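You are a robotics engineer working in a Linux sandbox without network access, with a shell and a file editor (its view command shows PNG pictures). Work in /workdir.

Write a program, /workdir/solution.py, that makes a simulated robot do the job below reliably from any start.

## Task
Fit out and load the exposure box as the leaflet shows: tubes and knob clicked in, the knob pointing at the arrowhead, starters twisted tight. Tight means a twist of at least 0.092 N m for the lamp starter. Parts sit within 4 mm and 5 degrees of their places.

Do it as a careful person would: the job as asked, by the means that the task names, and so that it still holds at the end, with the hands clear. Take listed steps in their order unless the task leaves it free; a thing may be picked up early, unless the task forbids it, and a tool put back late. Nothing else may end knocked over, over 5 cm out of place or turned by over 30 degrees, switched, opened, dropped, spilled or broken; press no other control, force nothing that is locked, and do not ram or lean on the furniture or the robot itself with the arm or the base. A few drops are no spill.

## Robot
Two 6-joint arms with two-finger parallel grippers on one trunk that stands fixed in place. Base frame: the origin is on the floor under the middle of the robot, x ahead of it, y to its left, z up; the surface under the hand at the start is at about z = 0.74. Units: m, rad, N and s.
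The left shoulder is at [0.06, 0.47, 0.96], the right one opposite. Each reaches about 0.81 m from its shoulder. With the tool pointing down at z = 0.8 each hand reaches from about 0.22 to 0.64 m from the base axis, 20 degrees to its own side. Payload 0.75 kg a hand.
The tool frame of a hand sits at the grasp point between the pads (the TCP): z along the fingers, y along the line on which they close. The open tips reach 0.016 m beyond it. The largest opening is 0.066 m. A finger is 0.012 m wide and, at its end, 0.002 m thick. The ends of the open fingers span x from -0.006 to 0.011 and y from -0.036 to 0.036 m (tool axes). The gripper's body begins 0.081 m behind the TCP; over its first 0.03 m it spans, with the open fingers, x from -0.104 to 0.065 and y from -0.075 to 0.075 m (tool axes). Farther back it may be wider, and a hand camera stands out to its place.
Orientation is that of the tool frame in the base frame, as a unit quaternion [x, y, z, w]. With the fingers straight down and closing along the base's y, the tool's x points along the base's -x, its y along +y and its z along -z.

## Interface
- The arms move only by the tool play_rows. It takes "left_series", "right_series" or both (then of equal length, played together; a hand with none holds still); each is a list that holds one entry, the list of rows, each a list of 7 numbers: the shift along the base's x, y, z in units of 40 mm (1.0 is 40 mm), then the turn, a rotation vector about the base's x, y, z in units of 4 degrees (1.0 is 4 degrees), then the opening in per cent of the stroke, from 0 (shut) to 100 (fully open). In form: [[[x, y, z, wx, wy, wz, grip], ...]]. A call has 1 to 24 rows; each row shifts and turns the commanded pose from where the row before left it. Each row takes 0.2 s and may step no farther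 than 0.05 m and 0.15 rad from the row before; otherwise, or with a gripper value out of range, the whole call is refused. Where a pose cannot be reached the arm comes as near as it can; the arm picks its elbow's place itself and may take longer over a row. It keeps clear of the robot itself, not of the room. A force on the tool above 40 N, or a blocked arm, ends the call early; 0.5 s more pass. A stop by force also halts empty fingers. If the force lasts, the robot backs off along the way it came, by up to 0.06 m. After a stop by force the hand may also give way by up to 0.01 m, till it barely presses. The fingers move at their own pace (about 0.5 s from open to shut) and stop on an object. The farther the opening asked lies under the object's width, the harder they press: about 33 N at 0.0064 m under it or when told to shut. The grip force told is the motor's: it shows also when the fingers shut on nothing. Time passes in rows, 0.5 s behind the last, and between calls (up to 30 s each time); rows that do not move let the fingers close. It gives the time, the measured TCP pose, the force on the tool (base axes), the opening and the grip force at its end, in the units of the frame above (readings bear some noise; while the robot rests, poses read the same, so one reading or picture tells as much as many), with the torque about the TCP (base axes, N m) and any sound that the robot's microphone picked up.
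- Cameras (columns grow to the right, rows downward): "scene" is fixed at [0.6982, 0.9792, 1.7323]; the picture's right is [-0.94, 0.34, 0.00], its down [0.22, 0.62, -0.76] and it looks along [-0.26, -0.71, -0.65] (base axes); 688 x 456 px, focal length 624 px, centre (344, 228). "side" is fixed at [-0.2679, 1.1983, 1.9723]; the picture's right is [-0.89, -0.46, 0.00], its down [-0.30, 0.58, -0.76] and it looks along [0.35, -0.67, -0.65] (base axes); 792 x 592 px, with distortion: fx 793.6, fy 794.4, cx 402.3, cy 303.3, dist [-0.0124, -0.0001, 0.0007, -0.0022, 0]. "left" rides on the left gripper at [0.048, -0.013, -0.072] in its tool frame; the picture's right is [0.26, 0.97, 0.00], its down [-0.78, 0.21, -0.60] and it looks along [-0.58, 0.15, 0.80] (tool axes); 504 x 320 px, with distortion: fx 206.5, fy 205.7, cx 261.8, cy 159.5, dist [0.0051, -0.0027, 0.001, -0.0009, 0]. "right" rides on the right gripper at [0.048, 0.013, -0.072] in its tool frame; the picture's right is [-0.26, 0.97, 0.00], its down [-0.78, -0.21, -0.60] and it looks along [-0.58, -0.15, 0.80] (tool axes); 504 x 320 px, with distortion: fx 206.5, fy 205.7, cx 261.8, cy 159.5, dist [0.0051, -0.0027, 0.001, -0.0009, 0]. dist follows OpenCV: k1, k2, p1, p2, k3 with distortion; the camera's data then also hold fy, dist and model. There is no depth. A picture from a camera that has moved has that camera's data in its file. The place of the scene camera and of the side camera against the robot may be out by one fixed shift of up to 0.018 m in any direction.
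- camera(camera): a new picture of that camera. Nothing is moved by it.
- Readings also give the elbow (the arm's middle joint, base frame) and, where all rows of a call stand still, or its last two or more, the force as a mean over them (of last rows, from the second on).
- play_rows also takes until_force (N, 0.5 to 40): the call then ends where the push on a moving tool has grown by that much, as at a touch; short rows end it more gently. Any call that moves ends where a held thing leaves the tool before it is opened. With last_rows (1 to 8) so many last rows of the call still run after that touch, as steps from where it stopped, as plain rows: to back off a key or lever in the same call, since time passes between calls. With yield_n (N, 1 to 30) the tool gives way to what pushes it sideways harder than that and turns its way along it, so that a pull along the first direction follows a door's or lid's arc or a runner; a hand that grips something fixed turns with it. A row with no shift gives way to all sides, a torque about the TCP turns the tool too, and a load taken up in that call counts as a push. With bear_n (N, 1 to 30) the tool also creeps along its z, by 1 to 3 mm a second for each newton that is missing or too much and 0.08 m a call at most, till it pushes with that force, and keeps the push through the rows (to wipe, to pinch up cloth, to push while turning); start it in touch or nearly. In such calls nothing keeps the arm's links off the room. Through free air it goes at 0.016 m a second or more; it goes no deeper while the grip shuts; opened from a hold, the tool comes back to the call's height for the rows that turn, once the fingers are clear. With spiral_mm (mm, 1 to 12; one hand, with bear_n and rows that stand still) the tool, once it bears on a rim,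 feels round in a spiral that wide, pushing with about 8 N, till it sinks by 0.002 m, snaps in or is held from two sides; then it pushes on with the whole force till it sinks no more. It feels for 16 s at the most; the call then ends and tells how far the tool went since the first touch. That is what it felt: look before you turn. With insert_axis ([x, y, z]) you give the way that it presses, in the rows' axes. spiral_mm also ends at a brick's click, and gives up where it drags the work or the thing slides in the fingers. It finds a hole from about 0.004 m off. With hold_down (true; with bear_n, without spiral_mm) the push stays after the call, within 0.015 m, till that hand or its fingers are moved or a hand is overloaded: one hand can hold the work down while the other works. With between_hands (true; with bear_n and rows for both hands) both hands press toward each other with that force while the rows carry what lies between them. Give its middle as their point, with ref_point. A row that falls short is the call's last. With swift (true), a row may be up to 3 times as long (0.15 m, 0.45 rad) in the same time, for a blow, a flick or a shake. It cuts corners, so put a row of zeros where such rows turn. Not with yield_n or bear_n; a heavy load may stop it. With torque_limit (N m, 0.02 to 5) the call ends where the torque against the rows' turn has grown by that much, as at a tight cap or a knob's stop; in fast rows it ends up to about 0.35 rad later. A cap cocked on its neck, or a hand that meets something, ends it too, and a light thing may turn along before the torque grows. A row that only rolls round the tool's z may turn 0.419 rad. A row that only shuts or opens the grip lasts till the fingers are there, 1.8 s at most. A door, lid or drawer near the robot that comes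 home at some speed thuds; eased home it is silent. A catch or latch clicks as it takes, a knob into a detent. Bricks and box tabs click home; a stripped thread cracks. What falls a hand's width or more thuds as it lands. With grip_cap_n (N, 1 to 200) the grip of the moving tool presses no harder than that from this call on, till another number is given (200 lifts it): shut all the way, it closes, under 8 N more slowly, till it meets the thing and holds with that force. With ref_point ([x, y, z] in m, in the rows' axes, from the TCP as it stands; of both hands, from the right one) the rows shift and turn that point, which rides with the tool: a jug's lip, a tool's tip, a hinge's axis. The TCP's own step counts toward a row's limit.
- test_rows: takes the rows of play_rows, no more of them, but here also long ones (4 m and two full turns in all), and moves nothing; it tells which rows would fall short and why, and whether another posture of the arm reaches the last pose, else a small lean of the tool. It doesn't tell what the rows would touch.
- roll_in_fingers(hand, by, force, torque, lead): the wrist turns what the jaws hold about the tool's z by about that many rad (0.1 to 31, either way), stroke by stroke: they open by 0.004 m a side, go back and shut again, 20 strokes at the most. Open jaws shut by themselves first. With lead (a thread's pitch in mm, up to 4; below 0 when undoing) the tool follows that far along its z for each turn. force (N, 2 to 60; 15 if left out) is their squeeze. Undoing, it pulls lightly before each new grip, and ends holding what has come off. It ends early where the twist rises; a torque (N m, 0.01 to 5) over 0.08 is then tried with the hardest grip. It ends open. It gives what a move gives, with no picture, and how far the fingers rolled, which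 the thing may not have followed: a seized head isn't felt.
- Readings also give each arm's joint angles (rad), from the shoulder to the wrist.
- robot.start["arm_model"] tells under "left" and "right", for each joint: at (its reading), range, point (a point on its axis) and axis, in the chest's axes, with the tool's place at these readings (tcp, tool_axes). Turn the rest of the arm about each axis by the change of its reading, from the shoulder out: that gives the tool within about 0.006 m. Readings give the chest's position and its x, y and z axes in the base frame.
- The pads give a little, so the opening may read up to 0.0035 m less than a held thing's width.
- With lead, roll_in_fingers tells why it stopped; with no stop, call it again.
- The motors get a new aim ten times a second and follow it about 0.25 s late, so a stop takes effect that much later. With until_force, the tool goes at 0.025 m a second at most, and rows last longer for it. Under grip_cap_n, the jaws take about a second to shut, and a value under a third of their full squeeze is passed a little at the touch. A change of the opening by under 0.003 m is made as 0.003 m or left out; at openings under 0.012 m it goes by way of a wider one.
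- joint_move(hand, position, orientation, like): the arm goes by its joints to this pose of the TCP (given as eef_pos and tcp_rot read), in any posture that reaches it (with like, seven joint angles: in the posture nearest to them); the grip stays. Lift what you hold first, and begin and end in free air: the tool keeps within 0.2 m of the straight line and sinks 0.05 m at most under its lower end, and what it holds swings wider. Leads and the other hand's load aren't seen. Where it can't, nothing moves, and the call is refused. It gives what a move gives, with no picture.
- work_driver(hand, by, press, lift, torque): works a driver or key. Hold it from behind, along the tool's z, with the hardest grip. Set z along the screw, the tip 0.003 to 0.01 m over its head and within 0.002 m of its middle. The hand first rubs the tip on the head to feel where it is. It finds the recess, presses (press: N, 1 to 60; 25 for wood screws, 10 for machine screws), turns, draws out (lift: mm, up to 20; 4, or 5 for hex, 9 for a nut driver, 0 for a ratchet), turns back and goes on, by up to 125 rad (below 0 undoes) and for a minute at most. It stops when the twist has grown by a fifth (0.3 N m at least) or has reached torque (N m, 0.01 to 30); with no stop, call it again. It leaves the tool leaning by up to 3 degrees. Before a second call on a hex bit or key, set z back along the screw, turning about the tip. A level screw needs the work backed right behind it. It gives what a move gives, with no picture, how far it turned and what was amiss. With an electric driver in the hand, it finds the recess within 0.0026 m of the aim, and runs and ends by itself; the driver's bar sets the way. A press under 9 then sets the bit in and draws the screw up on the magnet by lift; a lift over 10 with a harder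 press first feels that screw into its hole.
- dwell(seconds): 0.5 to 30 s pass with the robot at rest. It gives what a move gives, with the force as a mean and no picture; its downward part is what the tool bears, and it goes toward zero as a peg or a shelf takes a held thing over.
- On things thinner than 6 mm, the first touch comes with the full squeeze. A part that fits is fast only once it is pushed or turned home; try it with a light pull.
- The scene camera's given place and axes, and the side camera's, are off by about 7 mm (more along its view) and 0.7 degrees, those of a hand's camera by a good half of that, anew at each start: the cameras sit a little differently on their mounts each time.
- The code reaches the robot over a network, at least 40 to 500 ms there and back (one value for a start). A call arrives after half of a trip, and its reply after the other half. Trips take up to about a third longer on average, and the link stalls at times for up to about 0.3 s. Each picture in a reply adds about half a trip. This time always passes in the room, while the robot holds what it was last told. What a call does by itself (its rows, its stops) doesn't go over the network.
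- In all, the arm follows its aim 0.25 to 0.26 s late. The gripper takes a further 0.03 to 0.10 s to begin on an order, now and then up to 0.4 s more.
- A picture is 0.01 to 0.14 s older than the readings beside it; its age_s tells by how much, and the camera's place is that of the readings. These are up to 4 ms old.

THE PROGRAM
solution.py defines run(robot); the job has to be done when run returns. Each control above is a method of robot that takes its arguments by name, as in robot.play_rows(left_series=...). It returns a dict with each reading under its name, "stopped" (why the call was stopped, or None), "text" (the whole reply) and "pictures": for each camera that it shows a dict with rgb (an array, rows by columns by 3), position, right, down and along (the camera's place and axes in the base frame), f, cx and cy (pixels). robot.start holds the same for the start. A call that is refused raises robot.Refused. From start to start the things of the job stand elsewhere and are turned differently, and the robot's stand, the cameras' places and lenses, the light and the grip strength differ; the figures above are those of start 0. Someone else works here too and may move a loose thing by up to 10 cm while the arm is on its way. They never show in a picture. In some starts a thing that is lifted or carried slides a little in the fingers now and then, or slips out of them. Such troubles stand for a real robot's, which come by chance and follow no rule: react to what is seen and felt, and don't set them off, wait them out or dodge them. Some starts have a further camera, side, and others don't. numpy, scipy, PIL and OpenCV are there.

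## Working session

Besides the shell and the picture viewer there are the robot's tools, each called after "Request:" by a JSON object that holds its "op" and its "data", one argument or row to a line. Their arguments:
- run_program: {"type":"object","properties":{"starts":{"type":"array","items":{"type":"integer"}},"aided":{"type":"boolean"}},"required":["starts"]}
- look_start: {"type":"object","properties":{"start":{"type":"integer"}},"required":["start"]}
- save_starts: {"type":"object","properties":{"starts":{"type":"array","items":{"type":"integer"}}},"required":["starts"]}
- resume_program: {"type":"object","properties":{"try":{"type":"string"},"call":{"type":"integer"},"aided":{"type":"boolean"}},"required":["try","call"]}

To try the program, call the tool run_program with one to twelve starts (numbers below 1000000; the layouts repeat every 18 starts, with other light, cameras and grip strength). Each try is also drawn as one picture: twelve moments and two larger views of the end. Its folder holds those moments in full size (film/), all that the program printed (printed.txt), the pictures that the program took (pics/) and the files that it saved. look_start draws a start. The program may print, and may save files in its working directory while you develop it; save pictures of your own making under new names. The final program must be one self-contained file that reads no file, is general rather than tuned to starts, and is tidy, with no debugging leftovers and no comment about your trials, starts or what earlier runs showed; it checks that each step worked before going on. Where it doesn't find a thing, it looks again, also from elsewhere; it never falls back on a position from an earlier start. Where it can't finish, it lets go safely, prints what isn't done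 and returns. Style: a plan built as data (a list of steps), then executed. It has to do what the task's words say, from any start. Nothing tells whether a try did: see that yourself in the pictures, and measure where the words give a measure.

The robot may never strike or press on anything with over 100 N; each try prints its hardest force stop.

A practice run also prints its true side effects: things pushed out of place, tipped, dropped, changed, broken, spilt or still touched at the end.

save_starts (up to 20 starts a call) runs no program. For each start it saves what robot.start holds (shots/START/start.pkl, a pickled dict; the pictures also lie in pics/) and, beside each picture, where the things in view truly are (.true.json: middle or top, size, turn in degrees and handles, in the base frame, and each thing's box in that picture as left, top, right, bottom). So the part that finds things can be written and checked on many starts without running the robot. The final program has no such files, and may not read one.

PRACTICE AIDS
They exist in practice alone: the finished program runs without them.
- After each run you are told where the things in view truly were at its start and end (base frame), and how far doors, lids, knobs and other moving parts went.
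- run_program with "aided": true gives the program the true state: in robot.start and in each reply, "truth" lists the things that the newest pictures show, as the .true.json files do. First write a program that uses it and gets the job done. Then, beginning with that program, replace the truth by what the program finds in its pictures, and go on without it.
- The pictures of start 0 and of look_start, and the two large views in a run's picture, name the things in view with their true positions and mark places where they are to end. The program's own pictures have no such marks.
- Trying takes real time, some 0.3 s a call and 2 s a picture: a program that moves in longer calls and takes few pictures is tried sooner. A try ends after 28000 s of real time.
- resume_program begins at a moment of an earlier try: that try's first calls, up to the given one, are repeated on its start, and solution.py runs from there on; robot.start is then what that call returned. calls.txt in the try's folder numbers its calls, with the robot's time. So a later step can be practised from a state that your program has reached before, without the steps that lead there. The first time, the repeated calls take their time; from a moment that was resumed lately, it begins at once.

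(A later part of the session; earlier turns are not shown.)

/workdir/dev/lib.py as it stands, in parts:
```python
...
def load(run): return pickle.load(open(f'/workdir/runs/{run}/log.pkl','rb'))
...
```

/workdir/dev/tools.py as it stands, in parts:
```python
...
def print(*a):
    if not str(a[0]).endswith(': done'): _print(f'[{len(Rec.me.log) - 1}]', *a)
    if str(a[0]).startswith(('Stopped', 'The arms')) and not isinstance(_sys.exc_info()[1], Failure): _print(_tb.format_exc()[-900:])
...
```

```bash
cd /workdir && cat src/80_handling.py src/85_fitting.py src/88_plan.py src/90_main.py
```

```text
# ---------------------------------------------------------------------------------------------------------------
# Taking, carrying and leaving things
# ---------------------------------------------------------------------------------------------------------------

HOVER = 50.0
BETWEEN_PADS = shift(PAD_MIDDLE, 0, 9)


def carried(arm):
    """The held thing as it stands in the room."""
    return Thing(arm.held.kind, arm.pose() @ arm.held.pose)


def fit_between_pads(view, thing, pads):
    """The pose of a held thing, which may have slid or swung between the pads."""
    shape = LANDMARKS.get(thing.kind, thing.shape)
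    if thing.kind == 'glass' and (pose := by_the_print(view, thing.pose, [Y, Z])) is not None:
        return fit(view, shape, pose, (1.5, 0.3, 2, 0.025, 0.02, 0.005), pads, (), (4, 3, 2.5))[0]
    lever = norm(thing.middle - place(pads)) + thing.shape.radius
    swings = pads @ turn(Y, np.array([-2, -1, 1, 2]) * min(5 / lever, 0.12)) @ inverse(pads)
    starts = np.vstack([shift(z=[0, -3, -6, -9]), shift(*np.outer(pads[:3, X], [-5, 5])), swings]) @ thing.pose
    fits = [fit(view, shape, pose, (2.5, 0.3, 1, 0.008, 2 / lever, 0.01), pads, (), (10, 6, 4, 3, 2.5))
            for pose in starts]
    merits = np.array([(met - 0.15).sum() * max(0.1, 0.5 + agreement(view, shape, pose)[0][0]) for pose, met in fits])
    pose = fits[merits.argmax() if merits.max() > 1.3 * merits[0] + 3 else 0][0]
    return pose @ turn(Z, line_angle(view, pose)) if thing.kind == 'knob' else pose


def look_in_hand(arm):
    """Takes a picture and finds in it how the thing lies between the fingers."""
    if not has_hold(arm):
        raise Setback(f'the {arm.held.kind} is not between the fingers')
    view = arm.view()
    arm.held.pose = inverse(arm.pose()) @ fit_between_pads(view, carried(arm), arm.pose() @ BETWEEN_PADS)
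    return view


def resists_pull(arm):
    """Tries with a light pull whether what the fingers grip is fast, and gives way again if it is."""
    start = arm.pose()
    arm.glide(lifted(start, 9), 5, touching=True)
    fast = arm.pose()[Z, 3] < start[Z, 3] + 3.5
    if fast:
        arm.glide(start, touching=True)
    return fast


def let_go(arm, room, spare):
    """Opens the fingers and draws them up; gives the thing."""
    thing = carried(arm)
    arm.grip(arm.grasp.width + spare)
    arm.held = None
    room.things.append(thing)
    arm.glide(lifted(arm.pose(), HOVER))
    return thing


def lift_out(arm, room):
    """Lifts the held thing, unless it is fast in the box; tells whether it came.

    On the table, what is heavy and far out is drawn in too.
    """
    thing, tool = carried(arm), arm.pose()
    in_the_box = room.over_the_box(thing.middle)
    arm.fast = in_the_box and thing.kind in ('tube', 'starter', 'knob') and resists_pull(arm)
    if not arm.fast:
        inward = 0 if in_the_box else max(arm.overload(tool, thing.kind, thing.middle) + 15, 0)
        arm.glide(shift(*inward * unit(place(arm.base)[:2] - place(tool)[:2]), 25) @ tool)
    return not arm.fast


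def hover(arms, room, leg):
    """Brings the open hand above the thing; gives its picture."""
    make_way(arms, room, leg.arm)
    leg.arm.grasp, leg.arm.opening = leg.grasp, leg.grasp.opening
    travel(leg.arm, room, leg.arm.solve(lifted(leg.tool, HOVER)))
    return leg.arm.view()


def close_on(arm, room, thing, tool):
    """Comes down around the thing and grips it."""
    room.misses.append(tool)
    arm.glide(lifted(tool, 24))
    arm.settle(lifted(tool, 24), tolerance=1.3)
    if arm.glide(tool, 8, touching=True)['stopped'] or arm.pose()[Z, 3] > tool[Z, 3] + 5:
        raise Setback(f'the fingers met something at the {thing.kind}')
    arm.grip(0)
    if not has_hold(arm):
        room.things = room.things if thing.fitted else room.besides(thing)
        raise Setback(f'the fingers did not shut on the {thing.kind}')
    room.things.remove(thing)
    miss = to_vector(inverse(arm.pose()) @ tool) * (1, 0, 1, 0, 1, 0)
    arm.held, arm.clicked = Thing(thing.kind, from_vector(miss) @ inverse(arm.grasp.pose)), False
    room.misses.pop()
    arm.source = tool @ inverse(arm.grasp.pose)


def set_down(arm, room, pose):
    """Leaves the held thing at this pose, on a level."""
    travel(arm, room, arm.solve(lifted(pose @ inverse(arm.held.pose), 30)))
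    look_in_hand(arm)
    tool = pose @ inverse(arm.held.pose)
    arm.glide(lifted(tool, 8))
    arm.glide(lifted(tool, -2), 4, touching=True)
    arm.relax()
    thing = let_go(arm, room, arm.grasp.opening - arm.grasp.width)
    thing.pose = shift(*(place(thing.pose) - place(pose))[:2]) @ pose
    room.lost[thing.kind] = thing.middle
    return thing


def put_aside(arms, arm, room):
    """Sets the held thing down where it was taken or, if that was in the box, on the table if there is room."""
    thing, pose = carried(arm), arm.source
    if room.over_the_box(place(pose)) and len(places := resting_places(arms, room, thing, pose)):
        costs, tools = grasp_costs(arm, room, thing, places, arm.grasp, arm.grasp.opening)
        if np.isfinite(costs.min()):
            pose = tools[costs.argmin()] @ inverse(arm.grasp.pose)
    set_down(arm, room, pose)


def choose(arms, room, kind, goal, begun):
    """A loose thing of the kind and its next leg: the one that is under way, else the nearest that can be taken."""
    look_for(arms, room, [kind], room.lost.get(kind), 6 if room.loose(kind) else None)
    if not room.loose(kind):
        raise Failure(f'no {kind} was found')
    for thing in sorted(room.loose(kind), key=lambda thing: norm(thing.middle - begun)):
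        room.lost[kind] = thing.middle
        if leg := next_leg(arms, room, thing, goal):
            return thing, leg
    raise Setback(f'no grasp takes a {kind} to its place')


def fetch(arms, room, kind, goal):
    """Ends with a thing of the kind in a hand that can take it to the goal; gives that arm and the goal as gripped."""
    begun = place(goal)
    for _ in range(10):
        thing, leg = choose(arms, room, kind, goal, begun)
        arm, planned, begun = leg.arm, thing.pose, thing.middle
        room.update(hover(arms, room, leg), [kind], thing)
        tool = thing.pose @ inverse(planned) @ leg.tool
        change = difference(tool, leg.tool)
        if thing not in room.things or norm(change[:3]) > 8 or norm(change[3:]) > 0.15:
            continue
        close_on(arm, room, thing, tool)
        if not lift_out(arm, room) and norm(difference(leg.end, arm.source) * np.repeat([1, 15], 3)) > 9:
            raise Setback(f'the {kind} is stuck')
        if leg.last:
            return arm, leg.end
        begun = set_down(arm, room, leg.end).middle
    raise Setback(f'the {kind} could not be brought')
# ---------------------------------------------------------------------------------------------------------------
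# Putting the parts in their places
# ---------------------------------------------------------------------------------------------------------------

TIGHT_READING = 0.16
RUB_REACH, RUB_PUSH = 2.0, 2.0
PAD_PLAY = 2.2
# Looks at the loaded box that have its panel in sight: x, y and heading in degrees, in its own frame.
LAST_LOOKS = [(0, 55, 90), (-30, -10, 180), (0, -55, 270)]
# Offsets from the aim at which a part is tried, one after the other, till it slips into its guide.
FEELING = [(radius * np.cos(2.4 * k), radius * np.sin(2.4 * k)) for k, radius in enumerate(np.linspace(0, 2.2, 18))]
# How far a part may seem off its place: sideways and in height in mm, tilted and turned in degrees.
LIMITS = {'tube': (6, 6, 15, np.inf), 'starter': (6, 6, 15, np.inf), 'knob': (6, 6, 15, 4.5), 'glass': (3, 4, 3.5, 2.5),
          'screen': (2.6, 4, 3.5, 2.5), 'pad': (2.6, 4, 3.5, 2.5), 'weight': (4, 8, 10, np.inf)}
LEEWAY = np.array([1.2, 0, 0, 2])


@dataclass
class Step:
    """An action that leaves a part of a kind at a pose in the frame of its base.

    The part meets its guide at the entry height above that pose and slides down to the rest height; finish ends it.
    """
    name: str
    action: object
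    kind: str
    base: str
    pose: np.ndarray
    entry: float = 0.0
    rest: float = 0.0
    finish: object = None

    @property
    def fastened(self):
        return self.finish in (click_in, twist_tight)


def goal_of(room, step):
    return room.fitted(step.base).pose @ step.pose


def as_seen(view, room, arm, base):
    """How the picture has the base moved from where it is known: that is what is left of the arm's errors."""
    others = room.besides(base) + ([carried(arm)] if arm.held else [])
    spread = (2, 2, 1.5, 0.005, 0.005, 0.008 if base is room.box else 0.02)
    return fit(view, base.shape, base.pose, spread, view.pose, others, (7, 4, 3, 2.5))[0] @ inverse(base.pose)


def above(arm, goal):
    return carried(arm).pose[Z, 3] - goal[Z, 3]


def sinks_in(arm, step, aim, tool):
    """Lowers the held part by stages for as long as it follows; tells whether it got well into its guide."""
    halfway = (step.entry + step.rest) / 2
    for height in np.unique(np.maximum(step.entry - np.array([5, 12, np.inf]), step.rest - 1.5))[::-1]:
        arm.glide(lifted(tool, height), 4, touching=True)
        if above(arm, aim) > max(height + 2.5, halfway):
            arm.glide(arm.pose(), push=-9 * UP)
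        if above(arm, aim) > height + 2.5:
            break
    return above(arm, aim) < halfway


def lower_into(arm, room, step, goal):
    """Brings the held part down into its guide, feeling around for it; gives the goal as the arm has it."""
    lowest = shift(z=arm.held.shape.corners[0, Z]) if step.kind != 'tube' else shift()
    travel(arm, room, arm.solve(lifted(goal @ inverse(arm.held.pose), step.entry + 22)))
    for x, y in FEELING:
        arm.glide(lifted(goal @ inverse(arm.held.pose), step.entry + 6))
        aim = as_seen(look_in_hand(arm), room, arm, room.fitted(step.base)) @ goal
        tool = shift(x, y) @ aim @ inverse(arm.held.pose)
        centres, radii = hand_spheres(arm.gap)
        if joint_margin(arm.solve(tool)) < -0.1 or room.clearance(transform(tool, centres), radii) < -3:
            raise Setback(f'the hand cannot take the {step.kind} to its place as it lies in the fingers')
        arm.settle(lifted(tool, step.entry + 5), place(arm.held.pose @ lowest))
        if step.finish is rub_in or sinks_in(arm, step, aim, tool):
            return aim
    raise Setback(f'the {step.kind} did not go into its place')


def lay_in(arm, room, aim):
    """Lets go of a part that its guide holds in place."""
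    arm.relax()
    return let_go(arm, room, 8), True


def centre_in(arm, room, aim):
    """Eases a part that has play in its seat off the bottom, centres it and lets go."""
    arm.glide(lifted(arm.pose(), 2), touching=True)
    arm.settle(lifted(aim, above(arm, aim)) @ inverse(arm.held.pose), place(arm.held.pose), 0.7)
    return let_go(arm, room, 8), True


def rub_in(arm, room, aim):
    """Lowers a part into a seat too shallow to be felt and moves it around, so that it drops off the rim."""
    tool = lifted(aim, -1) @ inverse(arm.held.pose)
    arm.glide(tool, 4, touching=True)
    for way in np.array([(1, 1, 0), (-1, -1, 0), (1, -1, 0), (-1, 1, 0)]) @ aim[:3, :3].T:
        arm.glide(shift(*RUB_REACH * way) @ tool, 2, push=RUB_PUSH * way)
    arm.glide(tool, 2, touching=True)
    return lay_in(arm, room, aim)


def push_till_click(arm, tool):
    for force in 14, 21, 26, 30:
        halfway = shift(*(place(arm.pose()) - place(tool))[:2] / 2) @ tool
        if arm.clicked or arm.glide(halfway, 3, push=-force * UP)['stopped']:
            break
    arm.relax()


def click_in(arm, room, aim):
    """Pushes the part home while it is held, and with the fingertips if it slides in them."""
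    push_till_click(arm, aim @ inverse(arm.held.pose))
    thing = let_go(arm, room, 7)
    if not arm.fast:
        tips = np.array([PAD_MIDDLE, 0, 16])
        top = place(aim) * (1, 1, 0) + UP * transform(aim, thing.shape.points)[:, Z].max()
        tool = shift(*top - place(arm.pose() @ shift(*tips))) @ arm.pose()
        arm.grip(7 if thing.kind == 'tube' else 12)
        arm.settle(lifted(tool, 10), tips)
        arm.glide(lifted(tool, 2), 4, touching=True)
        push_till_click(arm, tool)
        arm.glide(lifted(arm.pose(), HOVER))
    return thing, arm.fast


def twisting_stroke(arm, room, thing):
    """The longest run of tool poses, 4 degrees apart, that turn a starter clockwise with a fairly upright tool."""
    tools = thing.pose @ turn(Z, -circle(90)) @ np.array([[grasp.pose] for grasp in GRASPS['starter'][:len(TILTS)]])
    joints = arm.solve(tools)
    centres, radii = hand_spheres(30)
    usable = (joint_margin(joints) > 0.02) & (room.clearance(transform(tools, centres), radii, [thing]) > 1)
    usable &= np.abs(joints - np.roll(joints, -1, 1)).max(-1) < 0.3
    runs = np.cumprod([np.roll(usable, -k, 1) for k in range(36)], 0).sum(0)
    merit = runs - 0.45 * np.abs(TILTS)[:, None] - 0.5 * norm(joints - arm.joints) - 100 * (runs < 4)
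    tilt, first = np.unravel_index(merit.argmax(), merit.shape)
    return np.roll(tools[tilt], -first, 0)[:runs[tilt, first] + 1]


def twist_tight(arm, room, aim):
    """Turns the starter, stroke by stroke, well beyond its quarter turn, till the fingers slip on it at its stop.

    The stop shows in the twist at the wrist or, failing that, in that the starter resists a pull.
    """
    arm.relax()
    thing = let_go(arm, room, 12)
    thing.pose, degrees, signs = aim, 0, 0
    stroke = twisting_stroke(arm, room, thing)
    while degrees < 260 and signs < 2 and len(stroke) > 3:
        travel(arm, room, arm.solve(lifted(stroke[0], 30)))
        tools = as_seen(arm.view(), room, arm, room.box) @ stroke
        arm.settle(lifted(tools[0], 22), place(BETWEEN_PADS), 1.0)
        arm.glide(tools[0], 8, touching=True)
        arm.grip(0)
        if not has_hold(arm):
            raise Setback('the starter is not in its socket')
        tools = tools[1:]
        while len(tools) and signs < 2:
            part, tools = np.split(tools, [max(3, (124 - degrees) // 4)])
            arm.drive(arm.solve(part[::-2][::-1]), push=-5 * UP)
            degrees += 4 * len(part)
            twist = abs(arm.torque @ arm.pose()[:3, Z])
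            signs += degrees >= 124 and (twist > TIGHT_READING or degrees > 200 and resists_pull(arm))
        arm.grip(33)
        arm.glide(lifted(arm.pose(), 30))
    arm.glide(lifted(arm.pose(), 20))
    return thing, signs >= 2


def misfit(arm, room, base, thing, goal, view):
    """The shift and turn by which the picture has a part off its place on its base."""
    moved, others = as_seen(view, room, arm, base), room.besides(thing)
    results = [scored_fit(view, thing.kind, pose, (3, 3, 2, 0.02, 0.02, 0.08), None, others, (9, 6, 4, 3, 2.5))
               for pose in (moved @ goal, thing.pose)]
    pose, score, _ = max(results, key=lambda result: result[1])
    if score < 0.5 * LOOKS[thing.kind].enough:
        raise Setback(f'the {thing.kind} does not show in its place')
    thing.pose = inverse(moved) @ pose
    return difference(thing.pose, goal)


def over_the_well(room, pose):
    """The pose, at its own height, centred on the box's well and squared with it."""
    well = room.box.pose @ shift(y=WELL_Y)
    offset = to_vector(inverse(well) @ pose)
    return well @ shift(z=offset[Z]) @ turn(Z, np.pi * np.rint(offset[5] / np.pi))


def is_off(kind, error, leeway):
    """Whether an error is too large. The leeway, from 0 to 1, eases the check toward the task's limits."""
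    measures = np.abs([norm(error[:2]), error[2], norm(error[3:5]) / DEG, error[5] / DEG])
    return (measures > LIMITS[kind] + leeway * LEEWAY).any()


def put_in(arms, room, step, leeway):
    """Fetches a part, puts it in its place and checks it there."""
    arm, goal = fetch(arms, room, step.kind, goal_of(room, step))
    drift = np.eye(4) if arm.fast else lower_into(arm, room, step, goal) @ inverse(goal)
    if step.finish is centre_in:
        goal = over_the_well(room, goal)
    thing, done = step.finish(arm, room, drift @ goal)
    room.lost[step.kind] = thing.middle
    view = (leeway or not step.fastened) and look(arm, room, thing.middle, 140 if step.fastened else 210)
    error = misfit(arm, room, room.fitted(step.base), thing, goal, view or arm.view())
    if not done:
        raise Setback(f'the {step.kind} is not fast')
    if is_off(step.kind, error, leeway):
        raise Setback(f'the {step.kind} is {norm(error[:3]):.1f} mm and {norm(error[3:]) / DEG:.1f} degrees off')
    thing.pose, thing.fitted = goal if step.fastened else displaced(goal, error * ON_THE_LEVEL), True


def push_home(arm, room, aim, base_error):
    """Pushes the base back with the part that lies in it, by going beyond the aim by their play; then centres that."""
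    beyond = shift(*np.clip(-2 * base_error[:2], -PAD_PLAY, PAD_PLAY)) @ aim
    arm.settle(beyond @ inverse(arm.held.pose), place(arm.held.pose), 0.7)
    part, _ = centre_in(arm, room, aim)
    part.fitted = True


def true_up(arms, room, step, leeway):
    """Checks from three sides that a loaded part and its base are still centred; if not, draws them back."""
    box, part = room.box.pose, room.fitted(step.kind)
    stack = part, room.fitted(step.base)
    arm, goals = handiest(arms, room, part.middle), [over_the_well(room, thing.pose) for thing in stack]
    views = [look(arm, room, place(box @ shift(x, y, 60)), 220, to_vector(box)[5] + heading * DEG) or arm.view()
             for x, y, heading in LAST_LOOKS]
    errors = ON_THE_LEVEL * np.mean([[misfit(arm, room, room.box, thing, goal, view) for view in views]
                                     for thing, goal in zip(stack, goals)], 1)
    for thing, goal, error in zip(stack, goals, errors):
        thing.pose = displaced(goal, error)
    if any(is_off(step.kind, error, leeway) for error in errors):
        if leg := next_leg(arms, room, part, part.pose):
            seen = as_seen(hover(arms, room, leg), room, leg.arm, part)
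            close_on(leg.arm, room, part, seen @ leg.tool)
            push_home(leg.arm, room, displaced(leg.arm.source, -errors[0]), errors[1])
        raise Setback(f'the {step.kind} or the {step.base} was {norm(errors[:, :2]).max():.1f} mm off')


def clear_hands(arms, room):
    """Leaves the hands empty and clear; what is still held goes back to the table."""
    for arm in arms:
        if arm.held and has_hold(arm) and lift_out(arm, room):
            put_aside(arms, arm, room)
        elif not is_parked(arm):
            if arm.held:
                room.lost[arm.held.kind], arm.held = carried(arm).middle, None
            arm.grip(max(arm.gap + 10, 30))
            arm.glide(lifted(arm.pose(), 40))
ATTEMPTS = 7
ALONG_Y = turn(Z, np.pi / 2) @ LYING
PLAN = [
    *(Step(f'tube {number}', put_in, 'tube', 'box', shift(x, WELL_Y, 22) @ ALONG_Y, 17, 1.5, click_in)
      for number, x in enumerate(CLIP_XS[::-1], 1)),
    *(Step(f'starter {number}', put_in, 'starter', 'box', shift(x, SOCKET_Y, 40.5), 12, 0.5, twist_tight)
      for number, x in enumerate(SOCKET_XS[::-1], 1)),
    Step('knob', put_in, 'knob', 'box', shift(*SHAFT, 34.8), 10, 1.5, click_in),
    Step('glass', put_in, 'glass', 'box', shift(0, WELL_Y, LEDGE_Z), 5.5, 0, rub_in),
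    Step('screen', put_in, 'screen', 'box', shift(0, WELL_Y, LEDGE_Z + PANE_Z), 13, 0, centre_in),
    Step('pad', put_in, 'pad', 'screen', shift(z=2), 26, 0, centre_in),
    *(Step(f'weight {number}', put_in, 'weight', 'pad', shift(0, y, 21), 29, 0, lay_in)
      for number, y in enumerate((PIN_Y, -PIN_Y), 1)),
    Step('centring', true_up, 'pad', 'screen', shift(z=2)),
]
def persist(arms, room, step):
    """Carries out a step, starting over after each setback."""
    for attempt in range(ATTEMPTS):
        try:
            if attempt:
                clear_hands(arms, room)
                take_stock(arms, room, step.kind, goal_of(room, step))
            return step.action(arms, room, step, min(attempt / 4, 1))
        except Setback as setback:
            print(f'{step.name}, attempt {attempt + 1}: {setback}')
    raise Failure(f'gave up on {step.name}')


def run(robot):
    arms, room, waiting = [Arm(robot, 'left'), Arm(robot, 'right')], Room(), list(PLAN)
    try:
        survey(arms, room)
        while waiting:
            persist(arms, room, waiting[0])
            print(f'{waiting.pop(0).name}: done')
    except Exception as trouble:
        print(f'Stopped: {trouble}. Not done: {", ".join(step.name for step in waiting)}.')
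    try:
        clear_hands(arms, room)
        make_way(arms, room)
    except Exception as trouble:
        print(f'The arms are not parked: {trouble}.')
```

```bash
cd /workdir && cat tmp/t110.py && python tmp/t110.py 2>&1 | tail -40; cat dev/tools.py; cat dev/all.py; cat build.sh
```

```text
exec(open('/workdir/dev/lib.py').read())
np.set_printoptions(precision=2)
for run in sorted(os.listdir('/workdir/runs')):
    try: log=load(run)
    except Exception: continue
    for i,e in enumerate(log):
        n,kw,r,t=e if len(e)==4 else (*e,{})
        if 'would meet' in r.get('text',''):
            l=[x for x in r['text'].split('\n') if 'would meet' in x][0]
            print(run,i,t.get('step'),t.get('stack',[])[-4:-2],t.get('side'),t.get('joints'),place(t['pose']).round() if 'pose' in t else '',l[l.index('would meet'):][:140])
016_start3 94 survey [] None None  would meet the robot's body; short by 0.006 m and 0.0 rad; no clear posture reaches the last pose from here; it does with the tool turned by
016_start3 95 survey [] None None  would meet the robot's body; short by 0.006 m and 0.0 rad; no clear posture reaches the last pose from here; it does with the tool turned by
016_start3 96 survey [] None None  would meet the robot's body; short by 0.006 m and 0.0 rad; no clear posture reaches the last pose from here; it does with the tool turned by
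016_start3 97 survey [] None None  would meet the robot's body; short by 0.004 m and 0.0 rad; no clear posture reaches the last pose from here; it does with the tool turned by
016_start3 98 survey [] None None  would meet the robot's body; short by 0.006 m and 0.0 rad; no clear posture reaches the last pose from here; it does with the tool turned by
016_start3 101 survey [] None None  would meet the robot's body; short by 0.006 m and 0.0 rad; no clear posture reaches the last pose from here; it does with the tool turned by
016_start3 102 survey [] None None  would meet the robot's body; short by 0.006 m and 0.0 rad; no clear posture reaches the last pose from here; it does with the tool turned by
016_start3 103 survey [] None None  would meet the robot's body; short by 0.007 m and 0.0 rad; no clear posture reaches the last pose from here; it does with the tool turned by
016_start3 104 survey [] None None  would meet the robot's body; short by 0.007 m and 0.0 rad; no clear posture reaches the last pose from here; it does with the tool turned by
016_start3 105 survey [] None None  would meet the robot's body; short by 0.007 m and 0.0 rad; no clear posture reaches the last pose from here; it does with the tool turned by
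016_start3 106 survey [] None None  would meet the robot's body; short by 0.007 m and 0.0 rad; no clear posture reaches the last pose from here; it does with the tool turned by
016_start3 107 survey [] None None  would meet the robot's body; short by 0.007 m and 0.0 rad; no clear posture reaches the last pose from here; it does with the tool turned by
016_start3 108 survey [] None None  would meet the robot's body; short by 0.007 m and 0.0 rad; no clear posture reaches the last pose from here; it does with the tool turned by
016_start3 109 survey [] None None  would meet the robot's body; short by 0.007 m and 0.0 rad; no clear posture reaches the last pose from here; it does with the tool turned by
016_start3 110 survey [] None None  would meet the robot's body; short by 0.007 m and 0.0 rad; no clear posture reaches the last pose from here; it does with the tool turned by
016_start3 111 survey [] None None  would meet the other arm; short by 0.144 m and 0.0 rad; another posture of the arm reaches the last pose)
016_start3 112 survey [] None None  would meet the other arm; short by 0.135 m and 0.0 rad; another posture of the arm reaches the last pose)
016_start3 113 survey [] None None  would meet the other arm; short by 0.126 m and 0.0 rad; another posture of the arm reaches the last pose)
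016_start3 114 survey [] None None  would meet the other arm; short by 0.116 m and 0.0 rad; another posture of the arm reaches the last pose)
016_start3 115 survey [] None None  would meet the other arm; short by 0.107 m and 0.0 rad; another posture of the arm reaches the last pose)
016_start3 116 survey [] None None  would meet the other arm; short by 0.099 m and 0.0 rad; another posture of the arm reaches the last pose)
016_start3 117 survey [] None None  would meet the other arm; short by 0.09 m and 0.0 rad; another posture of the arm reaches the last pose)
016_start3 118 survey [] None None  would meet the other arm; short by 0.081 m and 0.0 rad; another posture of the arm reaches the last pose)
016_start3 119 survey [] None None  would meet the other arm; short by 0.072 m and 0.0 rad; another posture of the arm reaches the last pose)
016_start3 120 survey [] None None  would meet the other arm; short by 0.063 m and 0.0 rad; another posture of the arm reaches the last pose)
018_start24 305 starter 2 ['set_down', 'travel'] left [-1.14  0.44  2.19  1.48  0.71  0.81] [342. 168.  68.] would meet the robot's body; short by 0.005 m and 0.017 rad)
018_start34 141 tube 2 ['set_down', 'glide'] right [ 1.26  1.14  0.67 -0.02  1.32  0.28] [252.  85.  21.] would meet the robot's body; short by 0.004 m and 0.0 rad)
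025_start78 247 starter 1 ['travel', 'travel'] right [ 1.27  0.6   1.71 -1.17  0.89 -1.03] [343. -49. 102.] would meet the robot's body; short by 0.007 m and 0.017 rad)
025_start78 317 starter 2 ['travel', 'travel'] right [ 1.3   0.76  1.4  -1.    1.01 -1.22] [343.   4.  94.] would meet the robot's body; short by 0.006 m and 0.035 rad)
025_start78 320 starter 2 ['set_down', 'glide'] right [ 1.3   0.88  1.41 -1.09  0.9  -1.13] [342.   9.  33.] would meet the robot's body; short by 0.003 m and 0.017 rad)
025_start88 163 tube 2 ['set_down', 'glide'] right [ 1.25  1.08  0.79 -0.02  1.25  2.37] [253.  77.  24.] would meet the robot's body; short by 0.005 m and 0.0 rad)
026_start105 212 weight 1 ['close_on', 'glide'] right [1.04 0.67 1.84 1.59 0.51 0.93] [241.  22.  38.] would meet the robot's body; short by 0.008 m and 0.0 rad)
028_start200 211 starter 1 ['set_down', 'travel'] left [-1.26  0.55  1.79  1.2   0.83  1.06] [347.  62. 106.] would meet the robot's body; short by 0.014 m and 0.017 rad)
028_start200 213 starter 1 ['set_down', 'glide'] left [-1.26  0.55  1.79  1.2   0.83  1.06] [346.  61. 105.] would meet the robot's body; short by 0.013 m and 0.017 rad)
028_start200 214 starter 1 ['set_down', 'glide'] left [-1.26  0.55  1.79  1.2   0.83  1.06] [346.  61. 105.] would meet the robot's body; short by 0.009 m and 0.017 rad)
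028_start200 246 starter 1 ['set_down', 'travel'] left [-1.26  0.55  1.79  1.2   0.82  1.07] [348.  60. 105.] would meet the robot's body; short by 0.012 m and 0.017 rad)
028_start200 248 starter 1 ['set_down', 'glide'] left [-1.26  0.55  1.79  1.2   0.82  1.07] [348.  61. 104.] would meet the robot's body; short by 0.014 m and 0.017 rad)
028_start200 249 starter 1 ['set_down', 'glide'] left [-1.26  0.55  1.79  1.2   0.82  1.07] [348.  61. 104.] would meet the robot's body; short by 0.008 m and 0.017 rad)
028_start204 209 starter 1 ['set_down', 'travel'] right [ 1.27  0.62  1.71 -1.17  0.88 -1.03] [342. -50.  89.] would meet the robot's body; short by 0.015 m and 0.017 rad)
028_start204 344 starter 3 ['set_down', 'travel'] right [ 1.3   0.77  1.44 -1.07  0.95 -1.17] [343.   9.  86.] would meet the robot's body; short by 0.011 m and 0.017 rad)
# development only
import pickle as _pk, time as _time, sys as _sys, traceback as _tb
np.set_printoptions(precision=0, suppress=True, linewidth=200, legacy="1.25")
def _callers():
    f, out = _sys._getframe(2), []
    while f:
        if f.f_code.co_name not in ('g', 'call', '<lambda>', '<module>'): out.append(f.f_code.co_name)
        if f.f_code.co_name == 'run': break
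        f = f.f_back
    return out[::-1]
class Rec:
    def __init__(s, robot):
        s._r = robot; s.start = robot.start; s.Refused = robot.Refused; s.step = 'survey'; s.room = None
        s.log = [('start', {}, s._strip(robot.start), {})]; s.time = 0; s.first = 0; Rec.me = s
    def _strip(s, r):
        r = dict(r)
        if r.get('pictures'): r['pictures'] = {c: {k: v for k, v in p.items() if k != 'rgb'} for c, p in r['pictures'].items()}
        return r
    def __getattr__(s, name):
        f = getattr(s._r, name)
        def call(**kw):
            r = f(**kw); s.log.append((name, kw, s._strip(r), dict(step=s.step, stack=_callers(), cpu=_time.process_time()))); s.time = r.get('time_s', s.time); return r
        return call
    def tag(s, **kw): s.log[-1][3].update(kw)
    def note(s, *a): s.log[-1][3].setdefault('notes', []).append(' '.join(map(str, a)))
    def save(s): _pk.dump(s.log, open('log.pkl', 'wb'))
def _wrap(cls, name, after):
    f = getattr(cls, name)
    def g(s, *a, **k):
        r = f(s, *a, **k); after(s, r, *a, **k); return r
    setattr(cls, name, g)
def _after(name, after):
    f = globals()[name]
    def g(*a, **k):
        r = f(*a, **k); after(r, *a, **k); return r
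    globals()[name] = g
def _things(room): return room and [(t.kind, t.pose, t.fitted) for t in room.things]
_wrap(Arm, 'view', lambda s, v: s.robot.tag(side=s.side, joints=s.joints, gap=s.gap, pose=v.pose, mount=s.mount, zero=s.zero, base=s.base, cast=v.cast, held=s.held and (s.held.kind, s.held.pose), things=_things(s.robot.room)))
_wrap(Arm, 'command', lambda s, r, aims, **k: s.robot.tag(side=s.side, joints=s.joints, aim=s.aim, aims=np.array(aims), pose=s.pose(), held=s.held and (s.held.kind, s.held.pose)))
_wrap(Arm, 'drive', lambda s, r, path, push=NO_PUSH, **k: s.robot.tag(path=np.array(path), push=push, goal=s.pose(path[-1])))
_wrap(Room, '__init__', lambda s, r: setattr(Rec.me, 'room', s))
_wrap(Room, 'update', lambda s, r, *a, **k: Rec.me.tag(things_after=_things(s)))
_wrap(Setback, '__init__', lambda s, r, text: Rec.me.note('SETBACK', text))
_after('look_in_hand', lambda v, arm: Rec.me.tag(held_after=arm.held.pose))
_after('as_seen', lambda M, view, room, arm, base: Rec.me.tag(as_seen=M))
_after('misfit', lambda r, *a: (Rec.me.note('misfit', *np.round(r[:3], 1), '|', *np.round(r[3:] / DEG, 1)), Rec.me.tag(misfit=r, goal=a[4], thing=(a[3].kind, a[3].pose))))
_after('follow_box', lambda r, room, view: (Rec.me.note('box', *np.round(place(room.box.pose)[:2], 1)), Rec.me.tag(box=room.box.pose)))
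_after('next_leg', lambda l, arms, room, thing, *a: Rec.me.note('leg', l and (l.arm.side, GRASPS[thing.kind].index(l.grasp), l.grasp.width, round(angle_between(l.tool[:3, Z], -UP) / DEG), place(thing.pose), place(l.end), l.last)))
def true_pose(t):
    c = np.array(t['centre']) * 1000 - [0, 0, 740]; a = t['yaw'] * DEG; n = t['name']
    kind = next(k for k in ('box', 'leaflet', 'rest', 'tube', 'starter', 'knob', 'glass', 'screen', 'pad', 'weight', '') if k in n)
    if kind == 'tube' or kind == 'starter' and 60 < t['tilt'] < 120: return kind, shift(*c) @ turn(Z, a) @ LYING
    if kind == 'starter': return kind, shift(*c) @ turn(Y, t['tilt'] * DEG)
    if kind == 'leaflet': return kind, shift(c[0], c[1], 0) @ turn(Z, a + 90 * DEG) @ shift(x=-96.5) @ turn(Y, 36 * DEG)
    return kind, shift(c[0], c[1], c[2] - 500 * t['size'][2]) @ turn(Z, a + 90 * DEG)
def extra(r):
    return [l for l in r['text'].split('\n') if l and not l.startswith(('left_', 'right_', 'time_s', 'chest', 'left joints', 'right joints'))]
def checkpoint(robot, name, arms, room):
    n = len(robot.log) - 1 + robot.first
    _pk.dump((n, [{k: (v.__dict__ if isinstance(v, (Thing, Grasp)) else v) for k, v in a.__dict__.items() if k != 'robot'} for a in arms], {k: ([t.__dict__ for t in v] if k == 'things' else v) for k, v in room.__dict__.items()}), open(f'ck_{n}_{name.replace(" ", "")}.pkl', 'wb'))
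    return n
def restore(robot, path):
    robot.first, As, R = _pk.load(open(path, 'rb')); arms = []
    for d in As:
        a = Arm.__new__(Arm); a.__dict__.update(d); a.robot = robot; a.held = a.held and Thing(**a.held); a.grasp = a.grasp and Grasp(**a.grasp); arms.append(a)
    room = Room(); room.__dict__.update(R); room.things = [Thing(**t) for t in room.things]
    return arms, room
_persist, _run = persist, run
def persist(arms, room, step):
    Rec.me.step = step.name; checkpoint(Rec.me, step.name, arms, room); Rec.me.tag(box=room.box.pose); Rec.me.save()
    return _persist(arms, room, step)
_print = print
def print(*a):
    if not str(a[0]).endswith(': done'): _print(f'[{len(Rec.me.log) - 1}]', *a)
    if str(a[0]).startswith(('Stopped', 'The arms')) and not isinstance(_sys.exc_info()[1], Failure): _print(_tb.format_exc()[-900:])
def run(robot):
    robot = Rec(robot)
    try: globals().get('main', _run)(robot)
    finally: robot.save(); _print('time', robot.time, 'cpu', round(_time.process_time()), 'calls', len(robot.log))
# whole program, logged
#!/bin/bash
# build.sh [dev files]  -> solution.py ; without an argument the final program
cd /workdir
files=$(ls src/[1-9]*.py); if [ -n "$1" ]; then files="$files dev/tools.py $*"; fi
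python - $files <<'P'
import sys
open('solution.py','w').write('\n\n\n'.join(open(f).read().strip('\n') for f in sys.argv[1:])+'\n')
P
python -c "import ast;ast.parse(open('/workdir/solution.py').read())" && wc -l solution.py
```

```bash
cd /workdir && cat src/20_shapes.py; python - <<'E'
import pickle
s=pickle.load(open('shots/0/start.pkl','rb'))
import pprint
pprint.pprint(s['arm_model'])
print([k for k in s])
E
```

```text
# ---------------------------------------------------------------------------------------------------------------
# Models of the things
# ---------------------------------------------------------------------------------------------------------------


class Shape:
    """Coloured blocks (xs, ys, zs, colour) and rods along z (x, y, radius, zs, colour)."""

    def __init__(self, blocks=(), rods=(), step=3.0):
        spans = np.sort(np.array([block[:3] for block in blocks], float).reshape(-1, 3, 2))
        self.low, self.high = spans[..., 0], spans[..., 1]
        self.rods = np.array([(x, y, r, *zs) for x, y, r, zs, _ in rods], float).reshape(-1, 5)
        self.colours = np.array([solid[-1] for solid in (*blocks, *rods)] + ['none'])
        self.step = step
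        points, tangents = [], []
        for span, axis, i, j in product(spans, range(3), (0, 1), (0, 1)):
            run = self.spread(*span[axis])
            edge = np.tile(np.roll([0, span[(axis + 1) % 3, i], span[(axis + 2) % 3, j]], axis), (len(run), 1))
            edge[:, axis] = run
            points.append(edge)
            tangents.append(np.tile(np.eye(3)[axis], (len(run), 1)))
        for x, y, radius, bottom, top in self.rods:
            angles = circle(int(9 * radius / step) + 4)
            for z in (bottom, top) if top - bottom > 1 else (top,):
                points.append(np.c_[x + radius * np.cos(angles), y + radius * np.sin(angles), z + 0 * angles])
                tangents.append(np.c_[-np.sin(angles), np.cos(angles), 0 * angles])
        self.points, self.tangents = np.vstack(points), np.vstack(tangents)
        self.corners = np.array(list(product(*zip(self.points.min(0), self.points.max(0)))))
        self.middle = self.corners.mean(0)
        self.radius = norm(self.points - self.middle).max()

    def spread(self, low, high):
        count = int((high - low) / self.step + 0.5)
        return low + (np.arange(count) + 0.5) * (high - low) / max(count, 1)

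    def edges(self, eye):
        """Points and tangents along all edges, with the rods' outlines as seen from the eye."""
        points, tangents = [self.points], [self.tangents]
        for (x, y, radius, bottom, top), side in product(self.rods, (-1, 1)):
            away = eye[:2] - (x, y)
            angle = np.arctan2(away[Y], away[X]) + side * np.arccos(radius / max(radius, norm(away)))
            run = np.outer(self.spread(bottom, top), UP)
            points.append(run + (x + radius * np.cos(angle), y + radius * np.sin(angle), 0))
            tangents.append(0 * run + UP)
        return np.vstack(points), np.vstack(tangents)

    def cast(self, eye, rays):
        """Depth, colour and face of the first surface on each ray."""
        rays = np.where(np.abs(rays) < 1e-9, 1e-9, rays)
        a, b = (self.low - eye) / rays[:, None], (self.high - eye) / rays[:, None]
        entries = np.minimum(a, b)
        enter, leave, faces = [entries.max(2)], [np.maximum(a, b).min(2)], [entries.argmax(2)]
        away, square = eye[:2] - self.rods[:, :2], (rays[:, :2] ** 2).sum(1)[:, None]
        closest = -(rays[:, :2] @ away.T) / square
        chord = np.sqrt(np.maximum(closest ** 2 - ((away ** 2).sum(1) - self.rods[:, 2] ** 2) / square, 0))
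        a, b = (self.rods[:, 3] - eye[Z]) / rays[:, 2:], (self.rods[:, 4] - eye[Z]) / rays[:, 2:]
        enter = np.hstack(enter + [np.maximum(closest - chord, np.minimum(a, b))])
        leave = np.hstack(leave + [np.minimum(closest + chord, np.maximum(a, b))])
        faces = np.hstack(faces + [np.where(np.minimum(a, b) > closest - chord, Z, 3)])
        depths = np.where((enter < leave) & (enter > 0), enter, 1e6)
        rows, first = np.arange(len(rays)), depths.argmin(1)
        missed = depths[rows, first] == 1e6
        return depths[rows, first], self.colours[np.where(missed, -1, first)], np.where(missed, -1, faces[rows, first])

    def distance(self, points):
        """Signed distance of the points from the surface."""
        points = points[:, None]
        blocks = np.maximum(self.low - points, points - self.high)
        rods = np.stack([norm(points[..., :2] - self.rods[:, :2]) - self.rods[:, 2],
                         np.maximum(self.rods[:, 3] - points[..., Z], points[..., Z] - self.rods[:, 4])], -1)
        return np.hstack([norm(np.maximum(out, 0)) + np.minimum(out.max(2), 0) for out in (blocks, rods)]).min(1)


def mirrored(xs, ys, zs, colour, axis, about=0.0):
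    spans = [xs, ys, zs]
    spans[axis] = [2 * about - value for value in spans[axis]]
    return [(xs, ys, zs, colour), (*spans, colour)]


def frame_bars(half_x, half_y, bar, zs, colour):
    return (mirrored((half_x - bar, half_x), (-half_y, half_y), zs, colour, X)
            + mirrored((bar - half_x, half_x - bar), (half_y - bar, half_y), zs, colour, Y))


WELL_Y, FLOOR_Z, PANEL_Z, LEDGE_Z, RIM_Z = 49.0, 8.8, 34.5, 46.0, 51.4
CLIP_XS, SOCKET_XS, SOCKET_Y, SHAFT = (-42.0, 0.0, 42.0), (-35.0, 10.0, 55.0), -93.0, (-58.0, -134.0)
PANE_Z, PIN_Y = 5.0, 42.0
SUN, SUN_RADIUS = (12.0, 0.0, PANE_Z), 11.0
PAD_HANDLE = ((-24.5, 24.5), (-7, 7), (21, 50), 'brown')
PAD_PINS = [(0, y, 3.5, (21, 50), 'steel') for y in (-PIN_Y, PIN_Y)]


def box_shape():
    """The origin is under the middle of the box; the panel is at its -y end and the arrowhead points along x."""
    half = [((-68, 68), (143, 159), (0, LEDGE_Z), 'teal'), ((-84, 84), (154, 159), (LEDGE_Z, RIM_Z), 'teal')]
    half += mirrored((79, 84), (89, 154), (LEDGE_Z, RIM_Z), 'teal', X)
    for x in CLIP_XS:
        half += [((x - 11.3, x + 11.3), (117.8, 126.4), (FLOOR_Z, 30.7), 'white'),
                 ((x - 9, x + 9), (107, 117), (FLOOR_Z, 13), 'white')]
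        half += mirrored((x + 8.5, x + 10.3), (107, 117), (FLOOR_Z, 22.4), 'white', X, x)
    blocks = [((-84, 84), (-159, -61), (0, PANEL_Z), 'teal'), ((-68, 68), (-45, 143), (0, FLOOR_Z), 'steel')]
    blocks += mirrored((68, 84), (-61, 159), (0, LEDGE_Z), 'teal', X)
    blocks += [block for solid in half for block in mirrored(*solid, Y, WELL_Y)]
    rods = [(*SHAFT, 3, (PANEL_Z, PANEL_Z + 10), 'steel')]
    for x in SOCKET_XS:
        rods += [(x, SOCKET_Y, 14.5, (PANEL_Z, PANEL_Z + 0.5), 'white'),
                 (x, SOCKET_Y, 10.8, (PANEL_Z, PANEL_Z + 0.51), 'teal')]
    return Shape(blocks, rods, step=4.0)


SHAPES = {
    'box': box_shape(),
    'leaflet': Shape([((-1, 0), (-210, 210), (0, 328), 'paper')], step=12.0),
    'stand': Shape([((-300, 170), (-750, 750), (0, 78), 'dark')],
                   [(60, y, 75, (80, 260), 'dark') for y in (-470, 470)], step=50.0),
    'tube': Shape(rods=[(0, 0, 7.9, (-68, -58), 'steel'), (0, 0, 7.9, (-58, 58), 'lilac'),
                        (0, 0, 7.9, (58, 68), 'steel')], step=2.0),
    'starter': Shape(rods=[(0, 0, 10.5, (-17.5, 6), 'plastic'), (0, 0, 10.5, (6, 12), 'green'),
                           (0, 0, 10.5, (12, 17.5), 'plastic')], step=1.5),
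    'knob': Shape([((0.5, 14), (-1.6, 1.6), (16, 16.8), 'plastic')],
                  [(0, 0, 15, (0, 15), 'black'), (0, 0, 14, (15, 16), 'black')], step=1.5),
    'glass': Shape(frame_bars(78, 104, 10, (0, 17.9), 'mirror') + frame_bars(78, 104, 10, (17.9, 18), 'metal')
                   + [((-68, 68), (-94, 94), (0, PANE_Z), 'pane')],
                   [(*SUN[:2], SUN_RADIUS, (PANE_Z, PANE_Z + 0.1), 'dark')]),
    'screen': Shape(frame_bars(63.5, 89.5, 18, (0, 28), 'wood') + [((-45.5, 45.5), (-71.5, 71.5), (0, 3), 'pink')]),
    'pad': Shape([((-43, 43), (-69, 69), (0, 11), 'dark'), ((-43, 43), (-69, 69), (11, 21), 'ply'), PAD_HANDLE],
                 PAD_PINS),
    'weight': Shape(rods=[(0, 0, 22, (0, 20), 'red'), (0, 0, 4.5, (-0.01, 0), 'hole'),
                          (0, 0, 4.5, (20, 20.01), 'hole')], step=2.0),
}
# What is fitted of a held thing whose other edges are easily mistaken for mirror images or for what lies behind it.
LANDMARKS = {
    'glass': Shape(mirrored((68, 78), (-104, 104), (17.9, 18), 'metal', X),
                   [(*SUN[:2], SUN_RADIUS, (PANE_Z, PANE_Z + 0.1), 'black')], step=1.5),
    'pad': Shape([((-43, 43), (-69, 69), (20.9, 21), 'ply'), PAD_HANDLE], PAD_PINS, step=1.5),
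}


def glass_print():
    """Points on the pane, and how dark its print is around each: a sun with rays, two waves and a word."""
    x, y = np.meshgrid(np.arange(-40, 40, 0.4), np.arange(-36, 36, 0.4))
    radius, angle = np.hypot(x - SUN[X], y), np.arctan2(y, x - SUN[X]) / DEG
    rays = (np.abs(radius - 19.2) < 3.8) & (np.abs(angle) < 110) & (np.abs(angle % 25 - 12.5) > 8.9)
    waves = (np.abs(np.abs(x + 7.7 - 1.6 * np.cos((y - 6) / 3.07)) - 3.4) < 1.1) & (np.abs(y) < 30.5)
    word = (np.abs(x + 25) < 8) & (np.abs(y) < 23.5)
    ink = cv2.GaussianBlur((rays | waves | (radius < SUN_RADIUS)) + 0.6 * word, (0, 0), 3)
    return place(shift(x, y, PANE_Z))[::5, ::5].reshape(-1, 3), ink[::5, ::5].ravel()


PRINT_POINTS, PRINT_INK = glass_print()


@dataclass(eq=False)
class Thing:
    kind: str
    pose: np.ndarray
    fitted: bool = False
    doubt: float = np.inf
    fallen: bool = False

    @property
    def shape(self):
        return SHAPES[self.kind]

    @property
    def middle(self):
        return transform(self.pose, [self.shape.middle])[0]

    def heights(self, spots, side=1, far=5e4):
        """The height of its top (side 1) or underside (side -1) at these spots; beside it, far the other way."""
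        eye = np.r_[spots[:, :2].mean(0), side * far]
        rays = (spots * (1, 1, 0) - eye) / far @ self.pose[:3, :3]
        return side * (far - self.shape.cast(transform(inverse(self.pose), [eye])[0], rays)[0])


# Outline of the +y finger in the tool frame, with y counted from its pad.
FINGER_TIP = np.array([[8.3, 0.4, 17.2], [-1.5, 0.0, 15.4]])
FINGER_WAIST = np.array([[15.6, 17.6, -20.0], [-14.3, 3.5, -20.0]])
FINGER_ROOT = np.array([[20.0, 27.0, -45.0], [20.0, 6.0, -50.0], [-26.0, 6.5, -55.0], [-26.0, 27.0, -55.0]])
KNUCKLE = np.array([[26 + 7.5 * np.cos(a), y, -55 + 7.5 * np.sin(a)] for a in circle(12) for y in (6, 24)]
                   + [[x, y, -64] for x in (-30, 28) for y in (6, 24)])


def on_finger(points, gap, side):
    return (points + (0, gap / 2, 0)) * (1, side, 1)


def hand_spheres(gap):
    """Centres and radii of spheres that stand for the hand, in the tool frame."""
    finger = np.array([(x, y, z) for z in (16, 10, 3, -5, -14, -24, -36, -50)
                       for x in np.linspace(0.36 * z - 7.5, 11.7 - 0.2 * z, 3) for y in (0, 9.2 - 0.43 * z)])
    fingers = [(*point, 0) for side in (-1, 1) for point in on_finger(finger, gap, side)]
    body = [(x, y, -96, 20) for x in np.linspace(-89, 50, 7) for y in np.linspace(-60, 60, 6)]
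    camera_and_rails = [(x, side * y, z, r) for x, y, z, r in ((55, 13, -78, 27), (0, 62, -72, 15)) for side in (-1, 1)]
    spheres = np.array(fingers + body + camera_and_rails + [(0, 0, -145, 50), (0, 0, -200, 50)], float)
    return spheres[:, :3], spheres[:, 3]
{'left': {'at': [0.99152, 0.71611, 0.0, 0.72396, -0.00035, 1.71723, 0.98925],
          'axis': [[0.0, 0.0, -1.0],
                   [0.8369, 0.5474, 0.0],
                   [0.0, 0.0, 0.0],
                   [0.8369, 0.5474, 0.0],
                   [-0.5427, 0.8298, -0.1303],
                   [0.8369, 0.5474, 0.0004],
                   [0.0083, -0.0134, 0.9999]],
          'point': [[0.06, 0.47, -0.0481],
                    [0.06, 0.47, 0.0],
                    [0.06, 0.47, 0.0],
                    [0.1924, 0.2676, 0.1872],
                    [0.3009, 0.1016, 0.2133],
                    [0.3552, 0.0187, 0.2263],
                    [0.3543, 0.0201, 0.1216]],
          'range': [[-3.05433, 3.05433],
                    [-1.81514, 1.22173],
                    [0.0, 0.0],
                    [0.03491, 3.10669],
                    [-3.05433, 3.05433],
                    [-1.8326, 2.19911],
                    [-3.05433, 3.05433]],
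          'slides': [False, False, False, False, False, False, False],
          'tcp': [0.3536, 0.0213, 0.0266],
          'tool_axes': [[-1.0, 0.0014, 0.0075],
                        [0.0015, 0.9999, 0.0134],
                        [-0.0075, 0.0134, -0.9999]]},
 'right': {'at': [0.18291, -0.04468, 0.0, 1.72037, 0.00052, 1.47533, 0.18169],
           'axis': [[0.0, 0.0, 1.0],
                    [-0.182, 0.9833, 0.0],
                    [0.0, 0.0, 0.0],
                    [-0.182, 0.9833, 0.0],
                    [0.9779, 0.181, -0.1046],
                    [-0.1819, 0.9833, 0.0005],
                    [-0.0094, -0.0012, -1.0]],
           'point': [[0.06, -0.47, -0.048],
                     [0.06, -0.47, 0.0],
                     [0.06, -0.47, 0.0],
                     [0.1053, -0.4616, 0.3024],
                     [0.3009, -0.4254, 0.2814],
                     [0.3987, -0.4073, 0.271],
                     [0.3977, -0.4075, 0.1662]],
           'range': [[-3.05433, 3.05433],
                     [-1.81514, 1.22173],
                     [0.0, 0.0],
                     [0.03491, 3.10669],
                     [-3.05433, 3.05433],
                     [-1.8326, 2.19911],
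                     [-3.05433, 3.05433]],
           'slides': [False, False, False, False, False, False, False],
           'tcp': [0.3969, -0.4076, 0.0712],
           'tool_axes': [[-1.0, -0.0004, 0.0086],
                         [-0.0004, 1.0, -0.0012],
                         [-0.0086, -0.0012, -1.0]]}}
['stopped', 'text', 'time_s', 'left_eef_pos', 'left_tcp_rot', 'left_contact_force', 'left_wrist_torque', 'left_finger_gap', 'left_finger_force', 'left_joint angles', 'left_elbow', 'right_eef_pos', 'right_tcp_rot', 'right_contact_force', 'right_wrist_torque', 'right_finger_gap', 'right_finger_force', 'right_joint angles', 'right_elbow', 'chest position', 'chest axes', 'pictures', 'arm_model']
```

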